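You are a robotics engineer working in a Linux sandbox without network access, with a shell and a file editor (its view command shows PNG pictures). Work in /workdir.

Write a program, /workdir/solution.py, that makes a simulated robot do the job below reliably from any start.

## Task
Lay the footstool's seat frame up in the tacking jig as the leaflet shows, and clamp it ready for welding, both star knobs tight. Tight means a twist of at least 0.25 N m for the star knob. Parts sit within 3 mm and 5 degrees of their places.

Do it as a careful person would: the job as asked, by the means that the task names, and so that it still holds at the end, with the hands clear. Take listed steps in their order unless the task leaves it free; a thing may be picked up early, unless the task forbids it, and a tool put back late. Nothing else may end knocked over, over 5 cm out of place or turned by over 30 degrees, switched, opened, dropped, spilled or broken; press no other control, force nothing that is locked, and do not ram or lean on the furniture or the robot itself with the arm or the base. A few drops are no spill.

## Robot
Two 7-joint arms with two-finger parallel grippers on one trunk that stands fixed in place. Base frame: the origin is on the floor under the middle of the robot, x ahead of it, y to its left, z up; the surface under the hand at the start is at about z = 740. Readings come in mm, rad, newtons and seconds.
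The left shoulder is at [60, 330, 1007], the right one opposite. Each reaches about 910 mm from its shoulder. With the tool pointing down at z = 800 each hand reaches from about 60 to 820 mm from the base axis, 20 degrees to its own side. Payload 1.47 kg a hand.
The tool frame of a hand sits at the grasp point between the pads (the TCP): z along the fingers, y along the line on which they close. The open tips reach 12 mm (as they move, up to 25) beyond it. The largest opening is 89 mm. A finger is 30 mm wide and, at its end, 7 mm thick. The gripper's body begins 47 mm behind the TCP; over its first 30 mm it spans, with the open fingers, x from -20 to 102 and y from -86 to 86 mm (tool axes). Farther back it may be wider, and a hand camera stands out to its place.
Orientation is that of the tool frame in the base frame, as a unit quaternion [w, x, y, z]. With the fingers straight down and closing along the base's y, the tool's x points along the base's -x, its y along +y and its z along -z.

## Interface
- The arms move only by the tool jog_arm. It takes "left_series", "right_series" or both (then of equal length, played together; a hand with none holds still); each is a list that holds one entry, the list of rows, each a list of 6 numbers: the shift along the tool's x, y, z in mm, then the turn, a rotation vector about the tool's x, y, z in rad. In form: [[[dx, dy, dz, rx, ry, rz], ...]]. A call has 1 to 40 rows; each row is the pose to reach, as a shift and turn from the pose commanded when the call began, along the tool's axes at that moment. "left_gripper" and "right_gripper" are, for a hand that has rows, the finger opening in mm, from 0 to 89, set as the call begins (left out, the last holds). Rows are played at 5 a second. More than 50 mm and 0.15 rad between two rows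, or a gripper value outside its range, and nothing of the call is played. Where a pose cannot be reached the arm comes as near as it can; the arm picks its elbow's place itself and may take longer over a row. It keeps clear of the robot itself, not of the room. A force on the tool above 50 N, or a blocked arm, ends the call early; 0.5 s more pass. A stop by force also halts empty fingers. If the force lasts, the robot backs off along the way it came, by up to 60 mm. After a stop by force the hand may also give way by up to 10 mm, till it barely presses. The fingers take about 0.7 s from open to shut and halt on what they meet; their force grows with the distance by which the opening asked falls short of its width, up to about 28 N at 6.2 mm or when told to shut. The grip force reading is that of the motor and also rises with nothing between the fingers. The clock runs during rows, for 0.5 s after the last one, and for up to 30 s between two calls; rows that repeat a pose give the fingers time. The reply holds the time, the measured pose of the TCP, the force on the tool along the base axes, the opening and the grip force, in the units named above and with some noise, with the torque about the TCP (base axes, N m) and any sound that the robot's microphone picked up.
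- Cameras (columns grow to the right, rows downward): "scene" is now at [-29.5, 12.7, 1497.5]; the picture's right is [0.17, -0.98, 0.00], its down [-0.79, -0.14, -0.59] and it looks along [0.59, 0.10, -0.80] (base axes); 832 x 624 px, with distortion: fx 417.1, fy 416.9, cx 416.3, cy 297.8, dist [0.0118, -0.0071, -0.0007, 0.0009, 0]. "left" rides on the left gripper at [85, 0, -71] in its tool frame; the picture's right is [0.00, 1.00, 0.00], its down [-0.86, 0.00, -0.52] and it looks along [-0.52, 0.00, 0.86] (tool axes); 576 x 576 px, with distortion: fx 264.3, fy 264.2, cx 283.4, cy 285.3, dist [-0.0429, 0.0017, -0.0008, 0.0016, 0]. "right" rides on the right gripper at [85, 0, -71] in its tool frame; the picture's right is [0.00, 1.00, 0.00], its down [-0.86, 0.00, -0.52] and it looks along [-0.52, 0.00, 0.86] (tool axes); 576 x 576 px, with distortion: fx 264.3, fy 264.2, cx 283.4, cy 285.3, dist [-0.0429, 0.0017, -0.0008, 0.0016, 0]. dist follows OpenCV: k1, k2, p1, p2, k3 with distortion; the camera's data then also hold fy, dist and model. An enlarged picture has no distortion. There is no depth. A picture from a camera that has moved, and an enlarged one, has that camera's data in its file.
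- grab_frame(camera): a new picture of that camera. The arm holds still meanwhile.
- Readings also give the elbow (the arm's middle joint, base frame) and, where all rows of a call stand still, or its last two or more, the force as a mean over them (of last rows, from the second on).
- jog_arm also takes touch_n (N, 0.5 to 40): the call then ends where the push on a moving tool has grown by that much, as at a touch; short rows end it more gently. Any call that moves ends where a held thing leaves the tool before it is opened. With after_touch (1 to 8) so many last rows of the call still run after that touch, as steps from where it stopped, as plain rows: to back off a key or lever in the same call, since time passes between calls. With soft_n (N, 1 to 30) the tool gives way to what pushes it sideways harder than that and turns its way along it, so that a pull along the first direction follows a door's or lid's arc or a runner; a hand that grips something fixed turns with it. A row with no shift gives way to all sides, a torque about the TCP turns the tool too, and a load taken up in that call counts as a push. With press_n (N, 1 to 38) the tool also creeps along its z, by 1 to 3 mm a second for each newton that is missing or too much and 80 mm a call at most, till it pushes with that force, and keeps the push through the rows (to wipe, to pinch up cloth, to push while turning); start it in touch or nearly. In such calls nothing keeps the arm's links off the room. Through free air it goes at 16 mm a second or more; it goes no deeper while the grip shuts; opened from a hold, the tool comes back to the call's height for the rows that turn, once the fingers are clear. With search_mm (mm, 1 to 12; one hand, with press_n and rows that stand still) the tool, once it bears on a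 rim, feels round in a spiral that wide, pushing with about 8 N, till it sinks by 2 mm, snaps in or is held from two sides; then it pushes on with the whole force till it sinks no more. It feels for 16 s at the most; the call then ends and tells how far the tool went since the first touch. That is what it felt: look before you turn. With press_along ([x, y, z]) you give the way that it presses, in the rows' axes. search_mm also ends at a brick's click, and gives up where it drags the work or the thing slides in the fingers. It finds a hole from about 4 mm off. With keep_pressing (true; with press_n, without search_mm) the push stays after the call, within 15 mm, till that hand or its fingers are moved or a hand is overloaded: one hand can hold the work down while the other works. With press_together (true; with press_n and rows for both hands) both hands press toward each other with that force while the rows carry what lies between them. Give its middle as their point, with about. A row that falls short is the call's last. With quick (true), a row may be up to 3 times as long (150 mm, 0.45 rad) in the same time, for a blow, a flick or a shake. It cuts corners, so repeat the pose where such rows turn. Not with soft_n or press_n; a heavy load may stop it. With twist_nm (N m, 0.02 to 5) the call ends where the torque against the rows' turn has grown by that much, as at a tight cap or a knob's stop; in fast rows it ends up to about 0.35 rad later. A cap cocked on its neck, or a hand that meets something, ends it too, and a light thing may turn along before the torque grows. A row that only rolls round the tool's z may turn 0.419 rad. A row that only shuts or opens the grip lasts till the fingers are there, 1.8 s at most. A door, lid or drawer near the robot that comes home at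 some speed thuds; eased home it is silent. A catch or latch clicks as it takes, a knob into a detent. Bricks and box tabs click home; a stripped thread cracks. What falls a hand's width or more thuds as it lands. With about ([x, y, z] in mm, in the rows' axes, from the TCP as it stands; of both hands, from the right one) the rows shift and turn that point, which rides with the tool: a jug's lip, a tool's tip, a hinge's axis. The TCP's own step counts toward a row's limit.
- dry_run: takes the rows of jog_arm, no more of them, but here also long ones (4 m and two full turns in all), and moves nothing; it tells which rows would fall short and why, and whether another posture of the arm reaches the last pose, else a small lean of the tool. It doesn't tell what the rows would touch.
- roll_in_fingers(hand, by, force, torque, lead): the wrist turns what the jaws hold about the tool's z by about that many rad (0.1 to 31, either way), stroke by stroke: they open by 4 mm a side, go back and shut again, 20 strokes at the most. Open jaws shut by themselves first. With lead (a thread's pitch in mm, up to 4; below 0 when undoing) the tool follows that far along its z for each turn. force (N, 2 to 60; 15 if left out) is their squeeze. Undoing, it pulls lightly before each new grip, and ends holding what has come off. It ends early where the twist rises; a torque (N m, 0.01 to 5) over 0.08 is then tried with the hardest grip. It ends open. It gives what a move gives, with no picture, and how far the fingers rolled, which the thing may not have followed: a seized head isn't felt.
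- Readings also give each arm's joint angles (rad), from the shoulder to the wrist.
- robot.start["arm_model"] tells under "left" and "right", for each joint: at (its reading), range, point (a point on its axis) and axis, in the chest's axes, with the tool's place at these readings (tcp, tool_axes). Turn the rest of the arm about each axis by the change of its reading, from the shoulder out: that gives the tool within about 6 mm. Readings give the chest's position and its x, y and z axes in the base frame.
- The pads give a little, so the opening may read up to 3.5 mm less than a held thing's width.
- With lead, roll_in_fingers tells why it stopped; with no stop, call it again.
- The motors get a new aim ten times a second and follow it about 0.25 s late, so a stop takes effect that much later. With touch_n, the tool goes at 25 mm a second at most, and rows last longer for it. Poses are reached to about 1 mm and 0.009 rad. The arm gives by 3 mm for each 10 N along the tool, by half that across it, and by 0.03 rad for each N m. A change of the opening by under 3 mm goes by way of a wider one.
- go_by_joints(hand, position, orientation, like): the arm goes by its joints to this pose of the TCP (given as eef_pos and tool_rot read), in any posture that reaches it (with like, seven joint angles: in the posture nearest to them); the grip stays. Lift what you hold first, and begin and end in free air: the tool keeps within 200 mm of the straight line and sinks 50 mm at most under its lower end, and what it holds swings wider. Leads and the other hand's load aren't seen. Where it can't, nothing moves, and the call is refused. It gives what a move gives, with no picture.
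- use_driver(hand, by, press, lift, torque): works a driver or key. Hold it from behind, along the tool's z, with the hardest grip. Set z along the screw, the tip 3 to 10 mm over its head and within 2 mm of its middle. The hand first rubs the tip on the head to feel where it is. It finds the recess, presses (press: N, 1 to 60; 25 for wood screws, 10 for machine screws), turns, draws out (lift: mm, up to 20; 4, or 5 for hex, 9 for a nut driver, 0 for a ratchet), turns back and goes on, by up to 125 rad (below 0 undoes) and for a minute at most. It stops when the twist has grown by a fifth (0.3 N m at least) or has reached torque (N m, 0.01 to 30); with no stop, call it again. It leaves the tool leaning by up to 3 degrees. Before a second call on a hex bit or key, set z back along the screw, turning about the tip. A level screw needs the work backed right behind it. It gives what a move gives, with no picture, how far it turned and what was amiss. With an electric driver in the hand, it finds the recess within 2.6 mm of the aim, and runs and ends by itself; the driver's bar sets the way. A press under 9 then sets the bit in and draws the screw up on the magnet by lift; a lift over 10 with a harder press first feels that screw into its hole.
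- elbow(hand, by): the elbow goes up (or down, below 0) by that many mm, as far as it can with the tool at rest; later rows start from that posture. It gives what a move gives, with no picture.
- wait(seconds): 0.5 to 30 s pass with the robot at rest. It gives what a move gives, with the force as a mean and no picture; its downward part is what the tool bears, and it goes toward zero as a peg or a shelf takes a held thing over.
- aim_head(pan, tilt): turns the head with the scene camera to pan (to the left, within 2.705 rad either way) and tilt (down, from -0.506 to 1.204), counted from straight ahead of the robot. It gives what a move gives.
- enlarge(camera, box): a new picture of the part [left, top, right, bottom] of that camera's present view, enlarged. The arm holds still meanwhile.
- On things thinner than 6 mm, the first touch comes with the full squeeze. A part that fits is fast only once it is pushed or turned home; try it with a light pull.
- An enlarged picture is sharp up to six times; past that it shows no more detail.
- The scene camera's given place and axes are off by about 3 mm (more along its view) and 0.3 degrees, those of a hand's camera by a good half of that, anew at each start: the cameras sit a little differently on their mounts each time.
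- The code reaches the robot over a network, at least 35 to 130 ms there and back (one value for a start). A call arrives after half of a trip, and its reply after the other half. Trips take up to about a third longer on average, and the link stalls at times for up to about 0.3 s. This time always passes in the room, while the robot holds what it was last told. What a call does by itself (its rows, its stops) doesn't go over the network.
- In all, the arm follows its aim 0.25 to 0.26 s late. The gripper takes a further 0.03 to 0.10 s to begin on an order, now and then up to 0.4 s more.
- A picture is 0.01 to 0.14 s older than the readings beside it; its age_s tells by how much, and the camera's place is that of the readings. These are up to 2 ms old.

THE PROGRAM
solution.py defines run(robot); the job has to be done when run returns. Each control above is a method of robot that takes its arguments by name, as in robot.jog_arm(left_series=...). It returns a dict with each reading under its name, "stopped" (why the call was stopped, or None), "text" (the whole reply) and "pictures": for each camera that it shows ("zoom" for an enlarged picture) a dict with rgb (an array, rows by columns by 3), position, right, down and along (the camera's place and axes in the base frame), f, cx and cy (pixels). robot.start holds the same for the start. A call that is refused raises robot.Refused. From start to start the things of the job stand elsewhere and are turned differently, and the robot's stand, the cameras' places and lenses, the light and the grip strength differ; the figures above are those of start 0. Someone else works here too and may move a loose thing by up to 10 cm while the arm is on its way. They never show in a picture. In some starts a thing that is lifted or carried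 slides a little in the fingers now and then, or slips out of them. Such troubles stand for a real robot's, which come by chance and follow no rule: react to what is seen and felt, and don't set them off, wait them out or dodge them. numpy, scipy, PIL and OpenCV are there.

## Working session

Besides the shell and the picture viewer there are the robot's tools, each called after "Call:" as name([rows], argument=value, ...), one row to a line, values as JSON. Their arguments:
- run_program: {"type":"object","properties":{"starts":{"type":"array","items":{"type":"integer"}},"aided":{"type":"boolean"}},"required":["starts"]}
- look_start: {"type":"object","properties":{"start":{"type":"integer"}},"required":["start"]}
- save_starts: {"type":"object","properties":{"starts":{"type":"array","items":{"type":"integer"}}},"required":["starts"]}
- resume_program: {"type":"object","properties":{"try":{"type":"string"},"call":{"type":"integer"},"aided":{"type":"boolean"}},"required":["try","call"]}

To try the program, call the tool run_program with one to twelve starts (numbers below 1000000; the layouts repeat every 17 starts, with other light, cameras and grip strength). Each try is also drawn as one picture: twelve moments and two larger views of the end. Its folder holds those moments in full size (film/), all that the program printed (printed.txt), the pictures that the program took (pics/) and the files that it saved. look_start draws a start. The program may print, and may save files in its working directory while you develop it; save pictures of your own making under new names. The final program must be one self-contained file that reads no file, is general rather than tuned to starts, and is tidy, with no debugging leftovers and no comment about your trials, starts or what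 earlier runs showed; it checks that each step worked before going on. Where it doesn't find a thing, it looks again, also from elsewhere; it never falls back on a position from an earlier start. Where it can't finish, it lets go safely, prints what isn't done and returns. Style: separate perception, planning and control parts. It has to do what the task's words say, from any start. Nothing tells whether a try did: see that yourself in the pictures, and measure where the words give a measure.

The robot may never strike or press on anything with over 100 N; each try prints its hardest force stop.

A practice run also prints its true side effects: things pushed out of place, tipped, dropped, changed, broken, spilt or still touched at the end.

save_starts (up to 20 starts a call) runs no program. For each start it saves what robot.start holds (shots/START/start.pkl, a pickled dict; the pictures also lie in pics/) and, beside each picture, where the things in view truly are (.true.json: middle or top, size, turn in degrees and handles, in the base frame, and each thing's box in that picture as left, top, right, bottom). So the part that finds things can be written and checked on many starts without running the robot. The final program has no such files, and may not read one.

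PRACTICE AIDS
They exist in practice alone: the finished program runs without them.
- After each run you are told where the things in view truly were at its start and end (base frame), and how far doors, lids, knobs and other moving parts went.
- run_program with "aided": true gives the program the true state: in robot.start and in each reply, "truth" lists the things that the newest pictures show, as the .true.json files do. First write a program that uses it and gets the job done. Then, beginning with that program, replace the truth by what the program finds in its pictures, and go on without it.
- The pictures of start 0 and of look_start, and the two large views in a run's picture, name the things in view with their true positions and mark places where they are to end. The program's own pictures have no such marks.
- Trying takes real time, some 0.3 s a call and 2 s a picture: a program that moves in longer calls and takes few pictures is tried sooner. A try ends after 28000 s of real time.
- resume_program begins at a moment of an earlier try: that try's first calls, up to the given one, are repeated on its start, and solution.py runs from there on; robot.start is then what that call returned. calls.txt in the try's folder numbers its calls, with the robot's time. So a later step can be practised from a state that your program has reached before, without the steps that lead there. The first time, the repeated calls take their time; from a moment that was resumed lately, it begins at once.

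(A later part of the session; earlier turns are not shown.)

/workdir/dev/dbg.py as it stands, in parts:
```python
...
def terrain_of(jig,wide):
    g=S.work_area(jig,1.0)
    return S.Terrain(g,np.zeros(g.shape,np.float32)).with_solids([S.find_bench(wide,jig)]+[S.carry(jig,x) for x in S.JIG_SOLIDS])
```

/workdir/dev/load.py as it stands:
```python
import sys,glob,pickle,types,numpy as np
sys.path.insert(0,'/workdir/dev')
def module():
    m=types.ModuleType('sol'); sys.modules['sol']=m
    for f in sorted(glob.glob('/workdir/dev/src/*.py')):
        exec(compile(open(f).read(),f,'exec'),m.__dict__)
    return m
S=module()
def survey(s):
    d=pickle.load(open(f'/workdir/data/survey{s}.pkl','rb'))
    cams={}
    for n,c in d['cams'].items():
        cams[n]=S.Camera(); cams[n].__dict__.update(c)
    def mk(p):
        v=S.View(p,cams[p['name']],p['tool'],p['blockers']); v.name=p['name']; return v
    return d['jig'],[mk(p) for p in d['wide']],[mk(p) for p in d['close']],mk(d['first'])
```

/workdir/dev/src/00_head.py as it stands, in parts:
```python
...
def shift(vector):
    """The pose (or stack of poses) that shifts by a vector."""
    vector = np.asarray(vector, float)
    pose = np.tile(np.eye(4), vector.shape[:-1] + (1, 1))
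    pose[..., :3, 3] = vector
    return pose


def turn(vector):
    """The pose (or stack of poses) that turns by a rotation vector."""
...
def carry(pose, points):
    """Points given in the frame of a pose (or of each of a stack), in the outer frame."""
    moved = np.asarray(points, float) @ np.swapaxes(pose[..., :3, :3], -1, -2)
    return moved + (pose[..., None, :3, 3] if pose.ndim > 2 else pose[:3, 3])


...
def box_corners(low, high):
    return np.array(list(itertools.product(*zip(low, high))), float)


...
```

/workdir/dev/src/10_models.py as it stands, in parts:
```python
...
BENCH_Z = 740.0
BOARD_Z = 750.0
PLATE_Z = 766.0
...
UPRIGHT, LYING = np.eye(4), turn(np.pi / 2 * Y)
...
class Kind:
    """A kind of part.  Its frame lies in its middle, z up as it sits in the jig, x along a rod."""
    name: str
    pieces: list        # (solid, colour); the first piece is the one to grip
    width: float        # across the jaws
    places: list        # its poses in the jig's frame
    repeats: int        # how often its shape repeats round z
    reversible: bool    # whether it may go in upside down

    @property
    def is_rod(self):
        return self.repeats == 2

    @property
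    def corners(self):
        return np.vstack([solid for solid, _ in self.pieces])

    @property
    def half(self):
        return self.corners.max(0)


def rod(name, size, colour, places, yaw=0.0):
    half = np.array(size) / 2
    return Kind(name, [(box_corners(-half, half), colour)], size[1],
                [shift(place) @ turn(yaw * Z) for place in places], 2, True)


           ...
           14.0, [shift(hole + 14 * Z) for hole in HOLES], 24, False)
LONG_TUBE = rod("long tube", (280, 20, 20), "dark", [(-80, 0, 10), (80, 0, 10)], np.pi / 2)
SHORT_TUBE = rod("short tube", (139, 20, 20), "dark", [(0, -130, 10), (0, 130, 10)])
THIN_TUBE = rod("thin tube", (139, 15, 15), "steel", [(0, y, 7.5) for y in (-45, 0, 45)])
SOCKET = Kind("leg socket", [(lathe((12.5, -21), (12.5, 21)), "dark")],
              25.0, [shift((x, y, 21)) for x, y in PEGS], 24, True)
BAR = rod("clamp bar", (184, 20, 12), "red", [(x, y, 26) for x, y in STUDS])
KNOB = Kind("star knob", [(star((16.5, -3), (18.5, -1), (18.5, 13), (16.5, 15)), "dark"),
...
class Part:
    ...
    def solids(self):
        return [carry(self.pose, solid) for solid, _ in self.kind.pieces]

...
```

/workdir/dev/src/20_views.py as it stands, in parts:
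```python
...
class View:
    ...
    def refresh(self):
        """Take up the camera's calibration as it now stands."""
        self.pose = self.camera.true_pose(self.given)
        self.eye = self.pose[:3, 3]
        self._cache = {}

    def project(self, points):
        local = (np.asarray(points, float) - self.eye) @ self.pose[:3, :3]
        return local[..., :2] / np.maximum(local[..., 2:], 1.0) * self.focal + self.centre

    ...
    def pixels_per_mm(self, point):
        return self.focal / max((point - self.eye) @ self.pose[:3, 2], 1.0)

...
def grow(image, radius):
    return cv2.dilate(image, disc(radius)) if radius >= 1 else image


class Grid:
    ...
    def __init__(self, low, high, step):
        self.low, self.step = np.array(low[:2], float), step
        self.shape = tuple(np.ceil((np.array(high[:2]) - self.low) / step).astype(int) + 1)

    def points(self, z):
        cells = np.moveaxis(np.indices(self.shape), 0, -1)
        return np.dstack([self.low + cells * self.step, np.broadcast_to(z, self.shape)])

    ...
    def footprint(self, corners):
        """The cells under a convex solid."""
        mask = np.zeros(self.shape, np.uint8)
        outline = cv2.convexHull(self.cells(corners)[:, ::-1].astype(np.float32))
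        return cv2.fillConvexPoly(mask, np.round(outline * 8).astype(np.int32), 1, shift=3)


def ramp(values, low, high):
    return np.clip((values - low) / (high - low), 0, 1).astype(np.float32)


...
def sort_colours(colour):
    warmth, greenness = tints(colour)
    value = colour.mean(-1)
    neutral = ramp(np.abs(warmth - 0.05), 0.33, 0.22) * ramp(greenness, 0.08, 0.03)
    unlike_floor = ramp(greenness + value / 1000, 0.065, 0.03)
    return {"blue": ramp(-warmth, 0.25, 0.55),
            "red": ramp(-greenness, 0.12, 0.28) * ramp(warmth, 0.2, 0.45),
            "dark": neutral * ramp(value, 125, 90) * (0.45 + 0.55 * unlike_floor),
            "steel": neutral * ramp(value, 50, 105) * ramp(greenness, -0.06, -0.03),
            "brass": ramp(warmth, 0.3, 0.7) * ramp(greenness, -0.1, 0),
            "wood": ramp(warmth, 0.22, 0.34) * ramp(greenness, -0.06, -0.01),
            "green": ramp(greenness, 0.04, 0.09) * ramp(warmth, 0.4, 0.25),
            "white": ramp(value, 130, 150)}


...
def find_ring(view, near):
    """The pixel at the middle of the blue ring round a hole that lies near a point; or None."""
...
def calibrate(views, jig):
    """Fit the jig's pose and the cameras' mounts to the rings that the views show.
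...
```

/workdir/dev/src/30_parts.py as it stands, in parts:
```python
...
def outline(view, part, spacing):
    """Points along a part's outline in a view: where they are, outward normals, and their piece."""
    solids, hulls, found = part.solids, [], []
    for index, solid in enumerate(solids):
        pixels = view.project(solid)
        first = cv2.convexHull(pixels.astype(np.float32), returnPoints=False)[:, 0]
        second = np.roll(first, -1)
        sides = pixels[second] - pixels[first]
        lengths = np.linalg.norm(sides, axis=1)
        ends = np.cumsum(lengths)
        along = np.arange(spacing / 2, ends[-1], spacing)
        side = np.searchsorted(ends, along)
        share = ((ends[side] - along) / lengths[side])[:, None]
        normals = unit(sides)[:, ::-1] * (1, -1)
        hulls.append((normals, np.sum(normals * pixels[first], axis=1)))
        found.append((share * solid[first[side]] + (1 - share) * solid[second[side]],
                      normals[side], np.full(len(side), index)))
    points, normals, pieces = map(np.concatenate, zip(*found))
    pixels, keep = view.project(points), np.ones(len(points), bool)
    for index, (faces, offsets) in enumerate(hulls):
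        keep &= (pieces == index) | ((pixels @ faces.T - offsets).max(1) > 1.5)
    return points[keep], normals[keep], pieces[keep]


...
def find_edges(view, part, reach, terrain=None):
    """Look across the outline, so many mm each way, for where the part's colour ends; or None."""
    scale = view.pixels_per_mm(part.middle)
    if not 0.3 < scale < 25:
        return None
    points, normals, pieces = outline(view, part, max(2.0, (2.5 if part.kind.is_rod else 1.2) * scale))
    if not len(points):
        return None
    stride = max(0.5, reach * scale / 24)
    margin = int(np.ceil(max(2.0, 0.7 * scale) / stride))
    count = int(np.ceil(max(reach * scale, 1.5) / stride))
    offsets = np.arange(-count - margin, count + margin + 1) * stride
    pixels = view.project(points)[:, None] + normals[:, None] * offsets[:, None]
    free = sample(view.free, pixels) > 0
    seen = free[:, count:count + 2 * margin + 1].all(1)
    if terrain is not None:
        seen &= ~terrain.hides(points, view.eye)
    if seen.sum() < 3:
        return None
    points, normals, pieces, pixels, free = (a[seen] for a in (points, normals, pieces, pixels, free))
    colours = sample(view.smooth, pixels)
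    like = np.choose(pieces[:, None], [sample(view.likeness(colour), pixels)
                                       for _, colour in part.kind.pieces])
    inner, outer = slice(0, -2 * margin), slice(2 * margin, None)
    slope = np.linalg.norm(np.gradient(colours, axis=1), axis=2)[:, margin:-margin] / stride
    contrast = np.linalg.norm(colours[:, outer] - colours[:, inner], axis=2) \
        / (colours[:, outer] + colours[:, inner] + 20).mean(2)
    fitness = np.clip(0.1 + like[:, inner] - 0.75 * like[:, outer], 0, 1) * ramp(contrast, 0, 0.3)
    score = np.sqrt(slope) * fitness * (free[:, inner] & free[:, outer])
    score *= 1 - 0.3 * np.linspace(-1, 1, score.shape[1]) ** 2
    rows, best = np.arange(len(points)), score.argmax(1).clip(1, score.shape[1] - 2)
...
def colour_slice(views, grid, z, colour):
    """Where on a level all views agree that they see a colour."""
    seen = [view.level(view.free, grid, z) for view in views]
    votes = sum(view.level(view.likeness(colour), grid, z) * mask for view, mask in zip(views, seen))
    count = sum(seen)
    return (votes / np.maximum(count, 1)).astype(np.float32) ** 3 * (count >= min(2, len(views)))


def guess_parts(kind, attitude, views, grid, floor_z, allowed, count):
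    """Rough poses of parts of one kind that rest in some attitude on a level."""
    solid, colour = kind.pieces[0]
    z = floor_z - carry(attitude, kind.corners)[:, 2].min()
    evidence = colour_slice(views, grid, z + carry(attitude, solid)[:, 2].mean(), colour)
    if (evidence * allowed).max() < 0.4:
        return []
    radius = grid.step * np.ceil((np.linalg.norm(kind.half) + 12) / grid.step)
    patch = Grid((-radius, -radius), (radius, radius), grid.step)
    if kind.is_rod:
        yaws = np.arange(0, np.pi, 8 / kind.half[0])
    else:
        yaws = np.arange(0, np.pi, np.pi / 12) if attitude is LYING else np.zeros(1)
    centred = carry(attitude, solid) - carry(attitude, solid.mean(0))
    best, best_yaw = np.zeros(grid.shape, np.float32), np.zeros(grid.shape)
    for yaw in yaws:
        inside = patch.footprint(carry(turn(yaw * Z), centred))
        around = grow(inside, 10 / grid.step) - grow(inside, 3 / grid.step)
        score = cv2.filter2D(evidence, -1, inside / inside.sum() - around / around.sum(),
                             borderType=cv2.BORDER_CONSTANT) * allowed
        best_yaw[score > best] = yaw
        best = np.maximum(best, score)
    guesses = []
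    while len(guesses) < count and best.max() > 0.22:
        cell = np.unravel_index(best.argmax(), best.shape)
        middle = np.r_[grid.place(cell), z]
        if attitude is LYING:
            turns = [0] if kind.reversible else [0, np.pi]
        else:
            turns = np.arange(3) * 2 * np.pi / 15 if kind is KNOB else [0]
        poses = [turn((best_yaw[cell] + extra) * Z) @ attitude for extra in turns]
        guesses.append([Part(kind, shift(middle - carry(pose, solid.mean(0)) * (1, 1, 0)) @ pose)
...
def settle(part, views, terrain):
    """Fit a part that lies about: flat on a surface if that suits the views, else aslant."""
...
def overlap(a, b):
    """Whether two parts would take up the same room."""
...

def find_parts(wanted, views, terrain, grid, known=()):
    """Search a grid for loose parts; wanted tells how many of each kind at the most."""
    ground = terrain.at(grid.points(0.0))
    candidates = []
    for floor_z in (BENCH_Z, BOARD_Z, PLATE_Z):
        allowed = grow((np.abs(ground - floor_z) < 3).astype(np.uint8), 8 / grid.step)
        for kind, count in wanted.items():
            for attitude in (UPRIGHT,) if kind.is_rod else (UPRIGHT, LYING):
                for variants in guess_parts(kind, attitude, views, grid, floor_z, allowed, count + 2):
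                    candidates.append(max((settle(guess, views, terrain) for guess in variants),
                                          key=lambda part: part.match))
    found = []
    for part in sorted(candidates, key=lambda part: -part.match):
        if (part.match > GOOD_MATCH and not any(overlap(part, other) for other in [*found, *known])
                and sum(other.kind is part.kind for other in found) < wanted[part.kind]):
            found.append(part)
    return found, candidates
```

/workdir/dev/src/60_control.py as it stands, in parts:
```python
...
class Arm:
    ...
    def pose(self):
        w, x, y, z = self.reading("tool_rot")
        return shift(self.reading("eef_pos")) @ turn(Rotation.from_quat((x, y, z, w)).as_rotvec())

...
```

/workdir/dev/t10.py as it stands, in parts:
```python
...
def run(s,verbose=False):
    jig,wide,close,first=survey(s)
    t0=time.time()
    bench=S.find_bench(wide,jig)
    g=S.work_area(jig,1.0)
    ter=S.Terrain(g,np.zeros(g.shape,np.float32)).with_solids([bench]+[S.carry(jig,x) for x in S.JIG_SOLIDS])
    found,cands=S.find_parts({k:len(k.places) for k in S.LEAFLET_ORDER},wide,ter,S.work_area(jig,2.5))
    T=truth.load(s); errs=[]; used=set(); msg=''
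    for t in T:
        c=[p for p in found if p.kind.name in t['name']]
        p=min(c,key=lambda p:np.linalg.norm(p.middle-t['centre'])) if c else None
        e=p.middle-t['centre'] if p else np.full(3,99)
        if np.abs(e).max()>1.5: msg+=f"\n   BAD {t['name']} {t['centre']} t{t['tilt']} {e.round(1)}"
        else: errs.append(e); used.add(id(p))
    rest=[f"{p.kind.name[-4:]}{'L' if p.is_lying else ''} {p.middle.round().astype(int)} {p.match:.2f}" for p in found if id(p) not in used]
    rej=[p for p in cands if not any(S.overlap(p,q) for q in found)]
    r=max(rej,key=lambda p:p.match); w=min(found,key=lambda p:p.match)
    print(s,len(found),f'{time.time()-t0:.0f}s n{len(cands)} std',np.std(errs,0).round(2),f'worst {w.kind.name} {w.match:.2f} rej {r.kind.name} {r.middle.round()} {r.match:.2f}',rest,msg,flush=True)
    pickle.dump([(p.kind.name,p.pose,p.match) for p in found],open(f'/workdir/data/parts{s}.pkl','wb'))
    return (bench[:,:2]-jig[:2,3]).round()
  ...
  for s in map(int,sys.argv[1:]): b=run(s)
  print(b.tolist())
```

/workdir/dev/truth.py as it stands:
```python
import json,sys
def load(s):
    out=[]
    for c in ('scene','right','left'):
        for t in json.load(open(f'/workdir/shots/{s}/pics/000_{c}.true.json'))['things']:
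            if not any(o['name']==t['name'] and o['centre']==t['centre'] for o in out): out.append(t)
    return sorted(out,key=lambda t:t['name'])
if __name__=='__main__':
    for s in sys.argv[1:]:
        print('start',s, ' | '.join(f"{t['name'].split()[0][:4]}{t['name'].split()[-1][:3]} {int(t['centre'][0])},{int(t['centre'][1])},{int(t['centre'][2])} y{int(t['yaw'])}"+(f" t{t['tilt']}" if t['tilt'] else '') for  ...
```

View /workdir/dev/m.png

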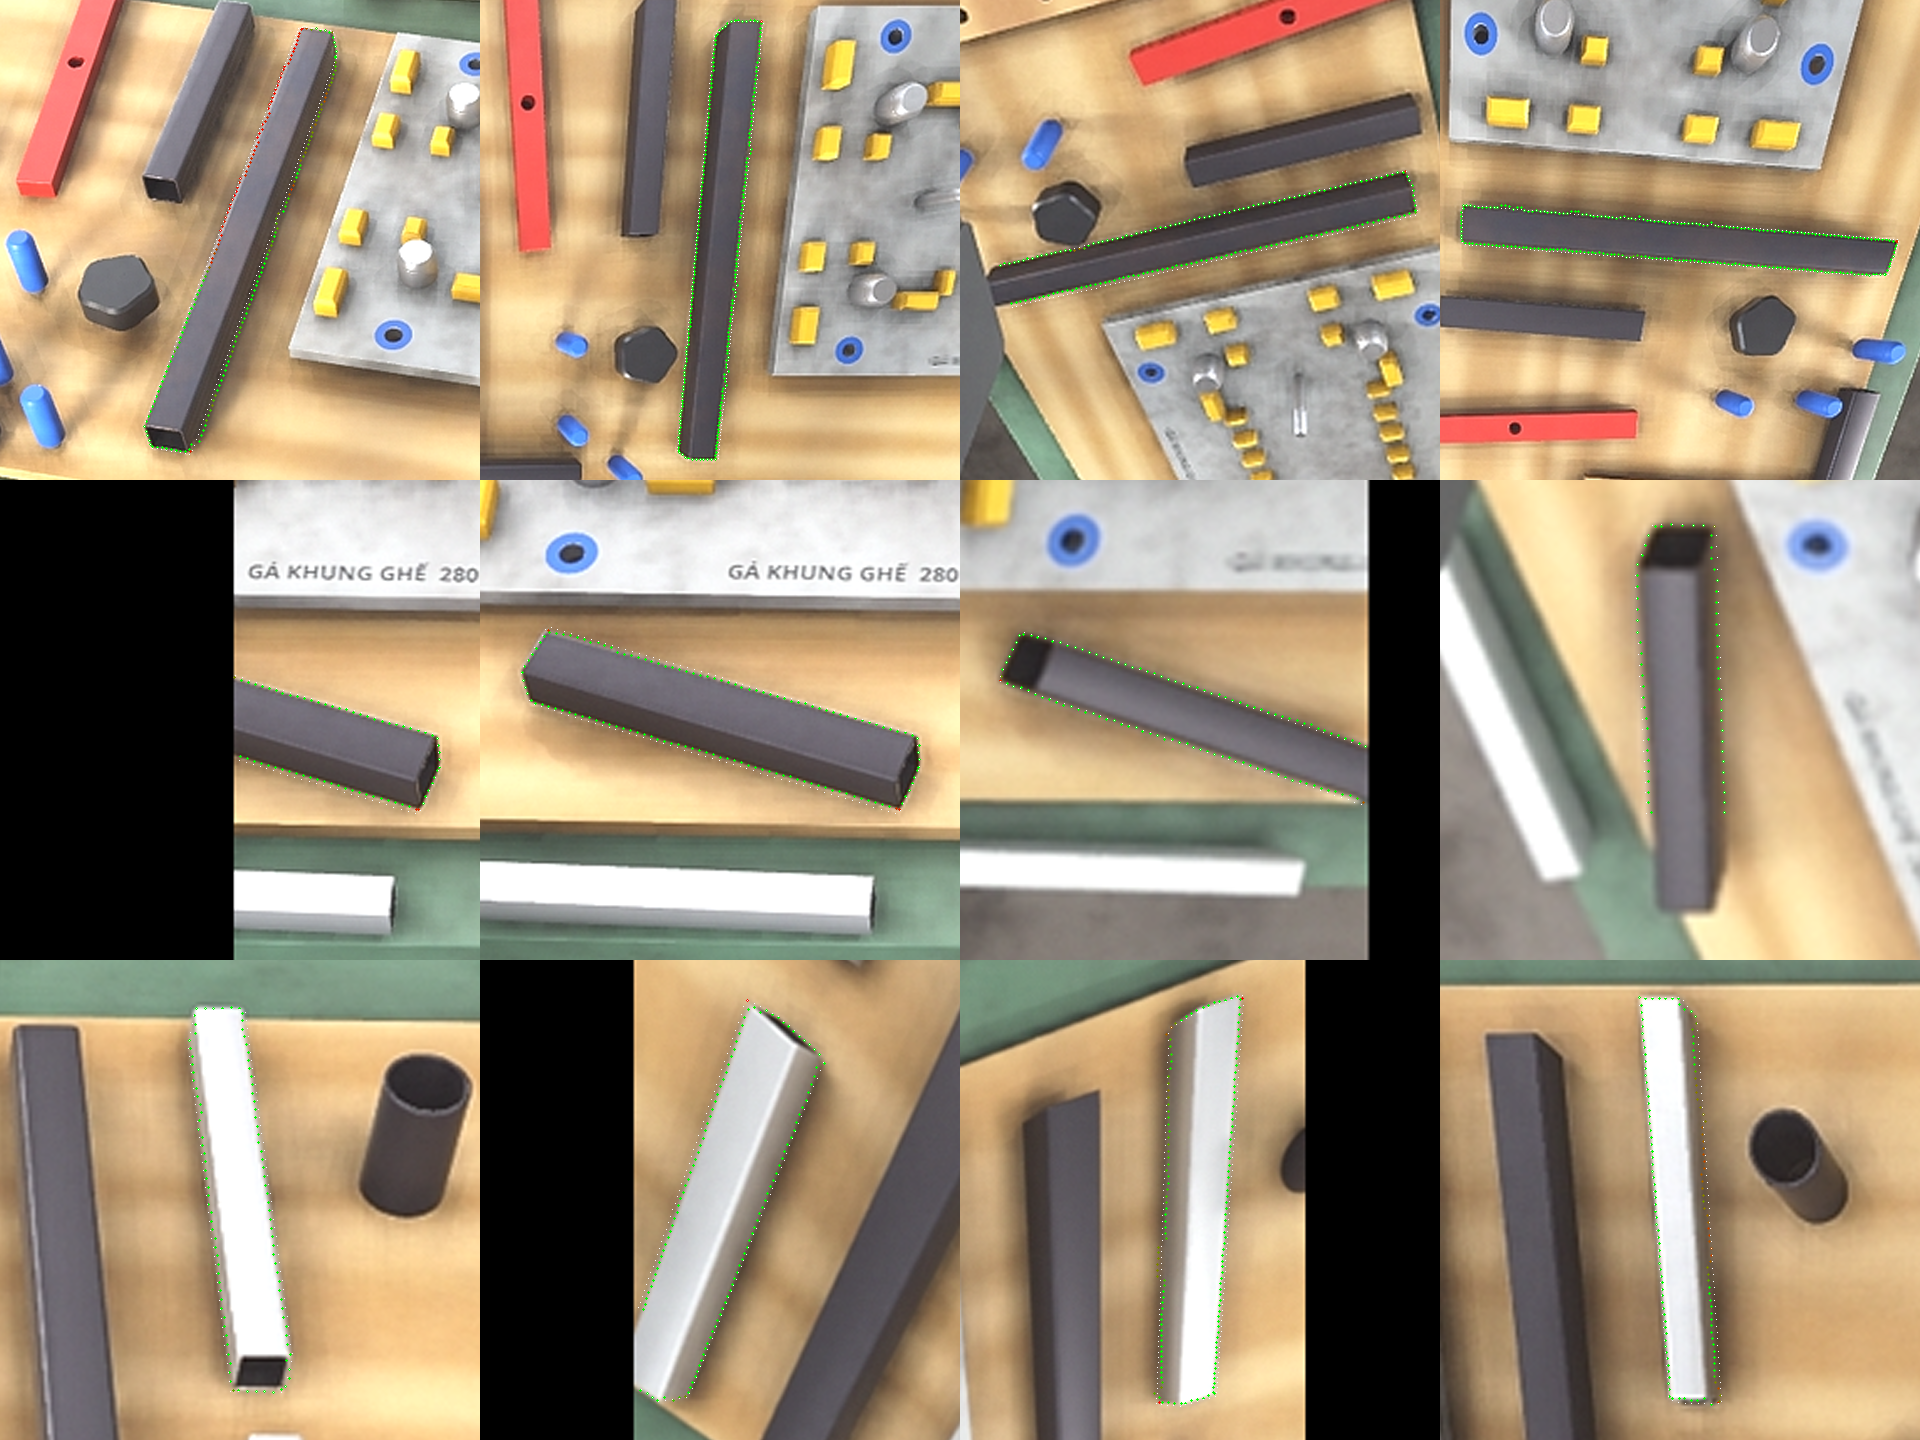

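```bash
cd /workdir/dev && sed -i 's|self.shape = tuple(np.ceil((np.array(high\[:2\]) - self.low) / step).astype(int) + 1)|self.shape = tuple(np.round((np.array(high[:2]) - self.low) / step).astype(int) + 1)|' src/20_views.py && python3 t12.py && echo ok
```

```text
long tube -75:0.00(1.26) -60:-0.85(0.33) -45:-0.67(0.45) -30:-0.56(0.49) -15:-0.81(0.45) 0:-0.48(0.45) 15:-1.20(0.37) 30:-1.52(0.34) 45:-1.50(0.40) 60:-1.23(1.08) enddown:-0.33(0.55) endup:-0.34(0.59)
clamp bar -75:0.16(0.50) -60:0.33(0.36) -45:0.38(0.29) -30:0.10(1.76) -15:-1.64(0.75) 0:-0.20(0.38) 15:-0.41(0.34) 45:-0.65(0.30) 60:-0.24(0.29) enddown:-0.07(0.66) endup:-0.34(0.56)
short tube -60:-0.56(0.48) -45:-0.52(1.36) -30:-0.20(0.93) -15:-0.05(0.62) 0:0.00(0.52) 15:-1.12(0.52) 30:-1.48(0.33) 45:-1.66(0.28) enddown:-0.30(0.55) endup:-0.46(0.68)
thin tube -75:-1.55(0.58) -60:-2.20(0.83) -45:-1.02(0.55) -30:-2.43(1.30) -15:-1.34(1.27) 0:-0.55(0.44) 15:-0.62(0.48) 30:-1.22(0.25) 45:-1.11(0.39) 60:-0.51(0.43) enddown:-1.20(1.38) endup:-0.08(0.76)
ok
```

View /workdir/dev/m.png

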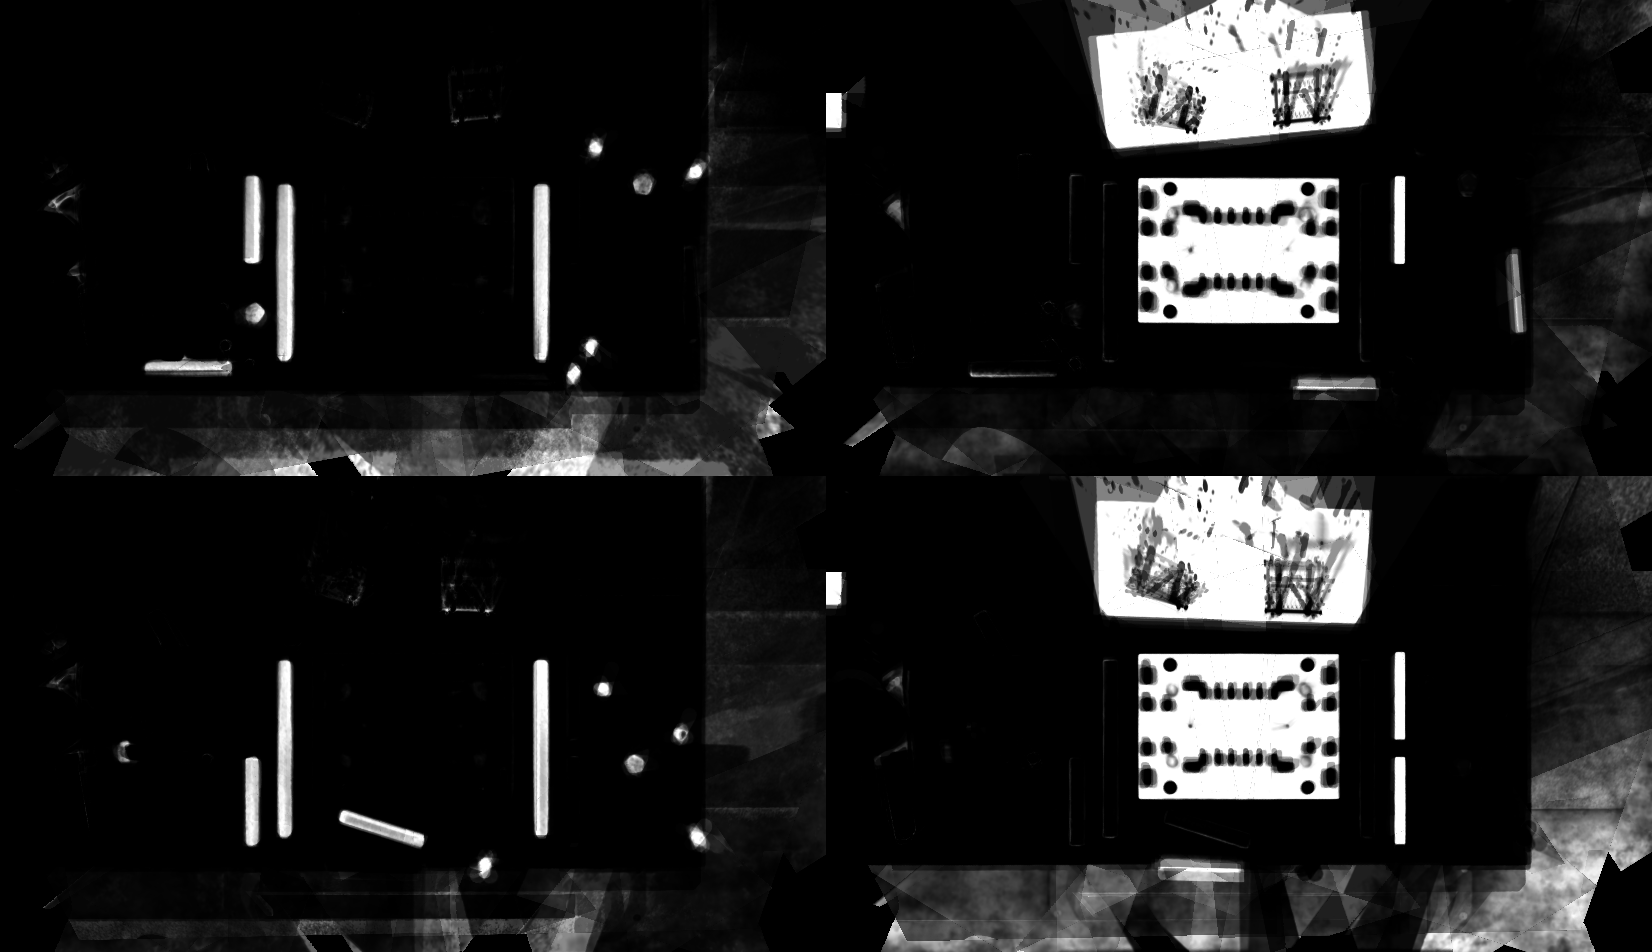

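```bash
cd /workdir/dev && python3 - <<'E'
p='src/10_models.py'; s=open(p).read()
s=s.replace('''    reversible: bool    # whether it may go in upside down
''','''    reversible: bool    # whether it may go in upside down
    face: tuple = None  # (solid, colour) to look for, where the sides mirror what is round them
''')
s=s.replace('''def rod(name, size, colour, places, yaw=0.0):
    half = np.array(size) / 2
    return Kind(name, [(box_corners(-half, half), colour)], size[1],
                [shift(place) @ turn(yaw * Z) for place in places], 2, True)
''','''def rod(name, size, chamfer, colour, places, yaw=0.0, face=None):
    halves = np.array(size) / 2 - chamfer * np.array([Y, Z])
    solid = np.unique(np.vstack([box_corners(-half, half) for half in halves]), axis=0)
    return Kind(name, [(solid, colour)], size[1],
                [shift(place) @ turn(yaw * Z) for place in places], 2, True, face)
''')
s=s.replace('(280, 20, 20), "dark"','(280, 20, 20), 1.4, "dark"').replace('(139, 20, 20), "dark"','(139, 20, 20), 1.4, "dark"')
s=s.replace('(139, 15, 15), "steel", [(0, y, 7.5) for y in (-45, 0, 45)])','(139, 15, 15), 1.2, "steel", [(0, y, 7.5) for y in (-45, 0, 45)],\n                face=(box_corners((-69.5, -6.7, 6.9), (69.5, 6.7, 7.1)), "steel"))').replace('(184, 20, 12), "red"','(184, 20, 12), 0.0, "red"')
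s=s.replace('''    @property
    def corners(self):''','''    @property
    def looks(self):
        return [self.face] if self.face else self.pieces

    @property
    def corners(self):''')
open(p,'w').write(s)
p='src/20_views.py'; s=open(p).read()
s=s.replace('''"steel": neutral * ramp(value, 50, 105) * ramp(greenness, -0.06, -0.03),''','''"steel": neutral * ramp(greenness, -0.06, -0.03)
            * (0.6 * ramp(value, 50, 105) + 0.4 * ramp(value, 105, 220)),''')
s=s.replace('''neutral * ramp(value, 125, 90) * (0.45''','''neutral * ramp(value + 500 * greenness, 125, 85) * (0.45''')
open(p,'w').write(s)
p='src/30_parts.py'; s=open(p).read()
s=s.replace('''    solids, hulls, found = part.solids, [], []
    for index, solid in enumerate(solids):
''','''    hulls, found = [], []
    for index, (solid, _) in enumerate(part.kind.looks):
        solid = carry(part.pose, solid)
''').replace("for _, colour in part.kind.pieces])","for _, colour in part.kind.looks])").replace("** 3 * (count","** 2 * (count")
s=s.replace('''    solid, colour = kind.pieces[0]
    z = floor_z''','''    solid, colour = kind.looks[0]
    z = floor_z''').replace("< 0.4:\n        return []","< 0.3:\n        return []").replace("best.max() > 0.22","best.max() > 0.2")
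i=s.index('def find_parts')
s=s[:i]+'''def find_parts(wanted, views, terrain, grid, known=()):
    """Search a grid for loose parts; wanted tells how many of each kind at the most."""
    ground = terrain.at(grid.points(0.0))
    vacant = np.ones(grid.shape, np.uint8)
    found = [];allc=[]
    for kind in sorted(wanted, key=lambda kind: -kind.half[0]):
        for part in [*known, *found]:
            vacant &= 1 - grid.footprint(part.solids[0])
        candidates = []
        for floor_z in (BENCH_Z, BOARD_Z, PLATE_Z):
            allowed = vacant * grow((np.abs(ground - floor_z) < 3).astype(np.uint8), 8 / grid.step)
            for attitude in (UPRIGHT,) if kind.is_rod else (UPRIGHT, LYING):
                for variants in guess_parts(kind, attitude, views, grid, floor_z, allowed, wanted[kind] + 3):
                    candidates.append(max((settle(guess, views, terrain) for guess in variants),
                                          key=lambda part: part.match))
        allc+=candidates
        for part in sorted(candidates, key=lambda part: -part.match):
            if (part.match > GOOD_MATCH and not any(overlap(part, other) for other in [*known, *found])
                    and sum(other.kind is kind for other in found) < wanted[kind]):
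                found.append(part)
    return found, allc
'''
open(p,'w').write(s)
p='t10.py'; s=open(p).read()
s=s.replace("rej=[p for p in cands if not any(S.overlap(p,q) for q in found)]","rej=[p for p in cands if not any(S.overlap(p,q) and q.kind is p.kind and q.is_lying==p.is_lying for q in found)]")
s=s.replace("  print(b.tolist())\n","")
open(p,'w').write(s)
E
export OMP_NUM_THREADS=1 OPENBLAS_NUM_THREADS=1; (python3 t10.py 0 1 2 3 4 5 6 7 8 > a.txt &  python3 t10.py 9 10 11 12 13 14 15 16 > b.txt; wait); cat a.txt b.txt
```

```text
0 17 8s n99 std [0.43 0.37 0.4 ] worst short tube 0.40 rej star knob [ 698. -277.  769.] 0.44 ['knob [491 343 765] 0.74', 'knob [ 693 -278  765] 0.63', 'cket [ 392 -168  771] 0.63', 'cket [ 713 -361  761] 0.48'] 
   BAD round leg socket [715.0, -362.0, 761.0] t0 [-1.9  0.7 -0. ]
   BAD thin tube [523.0, -359.0, 747.0] t0 [-153.6  293.6    0.5]
   BAD thin tube [639.0, -168.0, 757.0] t0 [-269.6  102.6   -9.5]
1 19 8s n100 std [0.54 0.34 0.52] worst thin tube 0.45 rej short tube [ 416. -114.  760.] 0.29 ['knob [ 602 -176  765] 0.79', 'knob [380 409 755] 0.61', 'cket [ 514 -300  771] 0.66'] 
9 19 9s n94 std [0.32 0.37 0.34] worst leg socket 0.61 rej star knob [ 803. -534.  769.] 0.37 ['knob [678 309 765] 0.73', 'knob [ 799 -537  765] 0.71', 'cket [ 515 -514  771] 0.71'] 
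10 19 8s n105 std [0.21 0.25 0.31] worst star knob 0.45 rej stop pin [482. 301. 750.] 0.48 ['knobL [569 453 758] 0.60', 'knob [ 839 -430  755] 0.45', 'cket [ 690 -372  771] 0.67'] 
11 18 8s n100 std [0.54 0.37 0.25] worst stop pin 0.54 rej long tube [593. 248. 760.] 0.44 ['knob [ 602 -451  755] 0.71', 'cket [ 446 -148  771] 0.88'] 
12 19 8s n101 std [0.23 0.19 0.15] worst leg socket 0.63 rej long tube [643. 198. 760.] 0.40 ['knob [ 667 -426  765] 0.91', 'knob [528 -17 765] 0.90', 'cket [ 498 -478  771] 0.85', 'cketL [ 618 -519  750] 0.63'] 
   BAD round leg socket [618.0, -518.0, 752.0] t91 [ 0.3 -0.9 -1.5]
13 19 8s n97 std [0.27 0.31 0.29] worst thin tube 0.48 rej long tube [500. 198. 760.] 0.49 ['knob [516 275 765] 0.94', 'knob [ 674 -379  765] 0.81', 'cket [ 682 -322  771] 0.73'] 
14 19 8s n98 std [0.43 0.31 0.35] worst thin tube 0.41 rej long tube [568. 248. 760.] 0.41 ['knob [443  83 765] 0.83', 'knob [ 641 -389  765] 0.74', 'cket [ 364 -103  761] 0.60', 'cket [ 683 -454  761] 0.51'] 
   BAD round leg socket [684.0, -456.0, 761.0] t0 [-1.1  2.  -0. ]
15 19 8s n100 std [0.51 0.27 0.2 ] worst short tube 0.46 rej thin tube [721. -49. 737.] 0.33 ['knob [ 651 -388  765] 0.67', 'knob [418 341 765] 0.53', 'cket [ 519 -321  771] 0.87'] 
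16 19 8s n105 std [0.29 0.19 0.16] worst leg socket 0.55 rej star knob [574. 469. 770.] 0.38 ['knob [576 467 765] 0.79', 'knob [ 692 -351  755] 0.57', 'cket [ 393 -316  771] 0.76'] Traceback (most recent call last):
  File "/workdir/dev/t10.py", line 24, in <module>
    for s in map(int,sys.argv[1:]): b=run(s)
                                      ~~~^^^
  File "/workdir/dev/t10.py", line 9, in run
    found,cands=S.find_parts({k:len(k.places) for k in S.LEAFLET_ORDER},wide,ter,S.work_area(jig,2.5))
                ~~~~~~~~~~~~^^^^^^^^^^^^^^^^^^^^^^^^^^^^^^^^^^^^^^^^^^^^^^^^^^^^^^^^^^^^^^^^^^^^^^^^^^
  File "/workdir/dev/src/30_parts.py", line 198, in find_parts
    candidates.append(max((settle(guess, views, terrain) for guess in variants),
                      ~~~^^^^^^^^^^^^^^^^^^^^^^^^^^^^^^^^^^^^^^^^^^^^^^^^^^^^^^^
                          key=lambda part: part.match))
                          ^^^^^^^^^^^^^^^^^^^^^^^^^^^^
  File "/workdir/dev/src/30_parts.py", line 198, in <genexpr>
    candidates.append(max((settle(guess, views, terrain) for guess in variants),
                           ~~~~~~^^^^^^^^^^^^^^^^^^^^^^^
  File "/workdir/dev/src/30_parts.py", line 168, in settle
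    flat = fit_part(part, views, (5, 5, 0.05, 1e-3, 1e-3, yaw), (6, 4, 2.5, 1.5), axes, terrain)
  File "/workdir/dev/src/30_parts.py", line 90, in fit_part
    found = [edges for view in views if (edges := find_edges(view, fitted, reach, terrain))]
                                                  ~~~~~~~~~~^^^^^^^^^^^^^^^^^^^^^^^^^^^^^^
  File "/workdir/dev/src/30_parts.py", line 55, in find_edges
    free = sample(view.free, pixels) > 0
           ~~~~~~^^^^^^^^^^^^^^^^^^^
  File "/workdir/dev/src/20_views.py", line 114, in sample
    return cv2.remap(image, pixels[..., 0], pixels[..., 1], cv2.INTER_LINEAR,
           ~~~~~~~~~^^^^^^^^^^^^^^^^^^^^^^^^^^^^^^^^^^^^^^^^^^^^^^^^^^^^^^^^^
                     borderMode=cv2.BORDER_CONSTANT, borderValue=(outside,) * 4)
                     ^^^^^^^^^^^^^^^^^^^^^^^^^^^^^^^^^^^^^^^^^^^^^^^^^^^^^^^^^^^
cv2.error: OpenCV(4.12.0) /io/opencv/modules/imgproc/src/imgwarp.cpp:1713: error: (-215:Assertion failed) dst.cols < SHRT_MAX && dst.rows < SHRT_MAX && src.cols < SHRT_MAX && src.rows < SHRT_MAX in function 'remap'
```

```bash
cd /workdir/dev && python3 - <<'E'
p='src/30_parts.py'; s=open(p).read()
s=s.replace('''    if not 0.3 < scale < 25:
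        return None
''','''    corners = view.project(carry(part.pose, part.kind.corners))
    if (not 0.3 < scale < 25 or np.ptp(corners, axis=0).max() > 2e4
            or (corners.max(0) < 0).any() or (corners.min(0) > view.size).any()):
        return None
''')
open(p,'w').write(s)
E
cat > t13.py <<'E'
from dbg import *
import truth
np.set_printoptions(precision=2,suppress=True,linewidth=200)
allr={}
for s in (0,1,8,14,15,12):
    jig,wide,close,first=survey(s); ter=terrain_of(jig,wide)
    parts=[]
    for t in truth.load(s):
        k=[k for k in S.LEAFLET_ORDER if k.name in t['name']][0]
        if t['tilt']: continue
        parts.append(S.Part(k,S.shift(np.array(t['centre'])+(0,0,.5*(k is S.THIN_TUBE)))@S.turn(np.radians(t['yaw'])*S.Z)))
    out=[]
    for i,v in enumerate(wide):
        A=[];b=[];w=[]
        for p in parts:
            e=S.find_edges(v,p,2.5,ter)
            if e is None: continue
            sc=v.pixels_per_mm(p.middle); n=e.planes@v.pose[:3,:3]; k=np.linalg.norm(n[:,:2],axis=1); n2=n[:,:2]/k[:,None]
            px=v.project(e.points)-v.centre
            A.append(np.c_[n2,(n2*px).sum(1)/300,np.full(len(k),sc)]); b.append(e.gaps*sc/k); w.append(e.strength*(0.3 if p.kind.is_rod else 1))
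        A,b,w0=np.vstack(A),np.concatenate(b),np.concatenate(w); x=np.zeros(4)
        for it in range(6):
            w=w0/(1+((b-A@x)/0.7)**2); x=np.linalg.solve(A.T*w@A+np.eye(4),A.T@(w*b))
        out.append(x); allr.setdefault(i,[]).append(x)
    out=np.array(out); print(s,'du',out[:,0],'\n  dv',out[:,1],'\n  sc',out[:,2])
print(np.array([np.mean(allr[i],0) for i in sorted(allr)]).T)
E
python3 t13.py
```

```text
0 du [ 0.26  0.39 -0.22 -0.31 -0.5  -0.19 -0.09 -0.11 -0.35  0.07 -0.97  0.11] 
  dv [ 0.96 -0.18 -0.11 -0.48  0.06 -0.18 -0.64 -0.43 -0.2  -0.52 -0.59 -0.47] 
  sc [-0.34  0.49 -0.04 -0.21  0.46 -0.76 -0.67 -1.44 -0.92 -0.81 -1.3  -0.68]
1 du [-0.25 -0.44 -0.37 -0.46 -0.82 -0.42 -0.37 -0.34 -0.47 -0.23  0.09 -0.27] 
  dv [ 0.73 -0.3  -0.06 -0.39  0.25  0.13 -0.72 -0.24 -0.22 -0.34 -0.64 -0.5 ] 
  sc [ 0.34 -0.13 -0.04 -0.25  0.91 -0.91 -0.19 -0.21 -0.51  0.03 -0.46 -0.26]
8 du [ 0.06  0.03 -0.25 -0.06 -0.27  0.32 -0.07 -0.29 -0.24 -0.01 -0.07 -0.1 ] 
  dv [-0.47  0.13 -0.26  0.06 -0.42 -0.62 -0.1  -0.47 -0.44 -0.02  0.01 -0.4 ] 
  sc [-0.02  0.47 -0.01 -0.37 -0.53 -0.42 -0.29 -0.37  0.01 -0.25 -0.46 -0.2 ]
14 du [-0.25 -0.1  -0.48 -0.27 -0.36  0.23 -0.12 -0.6  -0.43  0.13 -0.33  0.1 ] 
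  dv [ 0.1   0.01 -0.1  -0.59  0.22 -0.3  -0.47 -0.81 -0.27 -0.42 -0.56 -0.8 ] 
  sc [-0.44  0.23 -0.2  -0.01  0.55 -0.7  -0.44 -1.84 -1.14 -1.02 -1.05 -0.51]
15 du [-0.11 -0.14 -0.21 -0.55 -0.69 -0.44 -0.32 -0.1  -0.23 -0.   -0.17 -0.05] 
  dv [ 0.46 -0.6  -0.26 -0.42  0.07 -0.2  -0.57 -0.81 -0.37 -0.67 -0.84 -0.35] 
  sc [-0.18 -0.39 -0.26  0.05  0.65 -0.18 -0.08 -0.6  -0.5  -0.58 -0.07 -0.09]
12 du [-0.52 -0.69 -0.26 -0.57 -0.06  0.36 -0.28 -0.74 -0.34 -0.17 -0.21 -0.4 ] 
  dv [ 0.1  -0.33 -0.1  -0.31  0.16 -0.49 -0.34 -0.33 -0.05 -0.54 -0.44 -0.53] 
  sc [-0.13 -0.22 -0.49  0.17  0.16 -0.94 -0.44 -0.8  -0.45 -0.95 -0.56 -0.34]
[[-0.14 -0.16 -0.3  -0.37 -0.45 -0.02 -0.21 -0.37 -0.34 -0.04 -0.28 -0.1 ]
 [ 0.31 -0.21 -0.15 -0.36  0.06 -0.28 -0.47 -0.52 -0.26 -0.42 -0.51 -0.51]
 [-0.13  0.08 -0.17 -0.1   0.37 -0.65 -0.35 -0.87 -0.59 -0.6  -0.65 -0.34]
 [-0.19 -0.19 -0.25 -0.21 -0.28 -0.22 -0.14 -0.23 -0.27 -0.18 -0.14 -0.21]]
```

```bash
cd /workdir/dev && cat > t14.py <<'E'
from dbg import *
np.set_printoptions(precision=2,suppress=True,linewidth=200)
# ring residuals in wide views after calibrating on close views, for pixel-centre offsets
for off in (0,-.5,-1):
    res=[];errs=[];zs=[]
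    for s in (0,1,8,14):
        jig,wide,close,first=survey(s)
        for v in wide+close: v.centre+=off
        j,err=S.calibrate(close,jig); errs.append(err); zs.append(j[:3,3]-np.round(j[:3,3]/2)*2)
        for v in wide:
            v.refresh()
            if v.name=='scene': continue
            for h in S.HOLES:
                px=S.find_ring(v,S.carry(j,h))
                if px is not None: q=v.project(S.carry(j,h)); res.append(np.r_[px-q,q-v.centre])
    res=np.array(res); A=np.zeros((2*len(res),3)); A[0::2,0]=1;A[1::2,1]=1;A[:,2]=res[:,2:].ravel()/300
    x=np.linalg.lstsq(A,res[:,:2].ravel(),rcond=None)[0]
    print(off,np.array(errs),np.mean(zs,0),len(res),x,(res[:,:2].ravel()-A@x).std())
E
python3 t14.py; python3 -c "
import pickle
d=pickle.load(open('/workdir/data/survey0.pkl','rb'))
for v in d['wide'][:4]+d['close'][:3]: print(v['name'],v['f'],v['cx'],v['cy'])
s=pickle.load(open('/workdir/shots/0/start.pkl','rb'))
for k,v in s['pictures'].items(): print(k,{a:b for a,b in v.items() if a in('f','fy','cx','cy','dist')})"; grep enlarge ../runs/008_start0/calls.txt | head -6 | cut -c1-150
```

```text
0 [0.13 0.14 0.17 0.15] [-0.    0.08  0.01] 121 [-0.16 -0.17 -0.09] 0.2770322606475699
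-0.5 [0.13 0.13 0.17 0.15] [0.01 0.09 0.09] 121 [ 0.04  0.02 -0.06] 0.2543827243429122
-1 [0.14 0.13 0.17 0.15] [0.02 0.11 0.16] 121 [ 0.25  0.2  -0.03] 0.2781402669223467
scene 1044.8 65.9 292.9
scene 1072.8 711.9 378.1
left 285.6 284.5 342.5
left 285.6 284.5 342.5
scene 2361.4 352.7 459.4
left 411.8 299.4 471.4
left 485.8 291.2 389.8
scene {'f': 417.1, 'cx': 416.3, 'cy': 297.8, 'fy': 416.9, 'dist': array([ 0.0118, -0.0071, -0.0007,  0.0009,  0.    ])}
right {'f': 264.3, 'cx': 283.4, 'cy': 285.3, 'fy': 264.2, 'dist': array([-0.0429,  0.0017, -0.0008,  0.0016,  0.    ])}
left {'f': 264.3, 'cx': 283.4, 'cy': 285.3, 'fy': 264.2, 'dist': array([-0.0429,  0.0017, -0.0008,  0.0016,  0.    ])}
3 7.3 s enlarge
4 8.3 s enlarge
5 8.3 s enlarge
6 8.4 s enlarge
8 10.8 s enlarge
10 14.2 s enlarge
```

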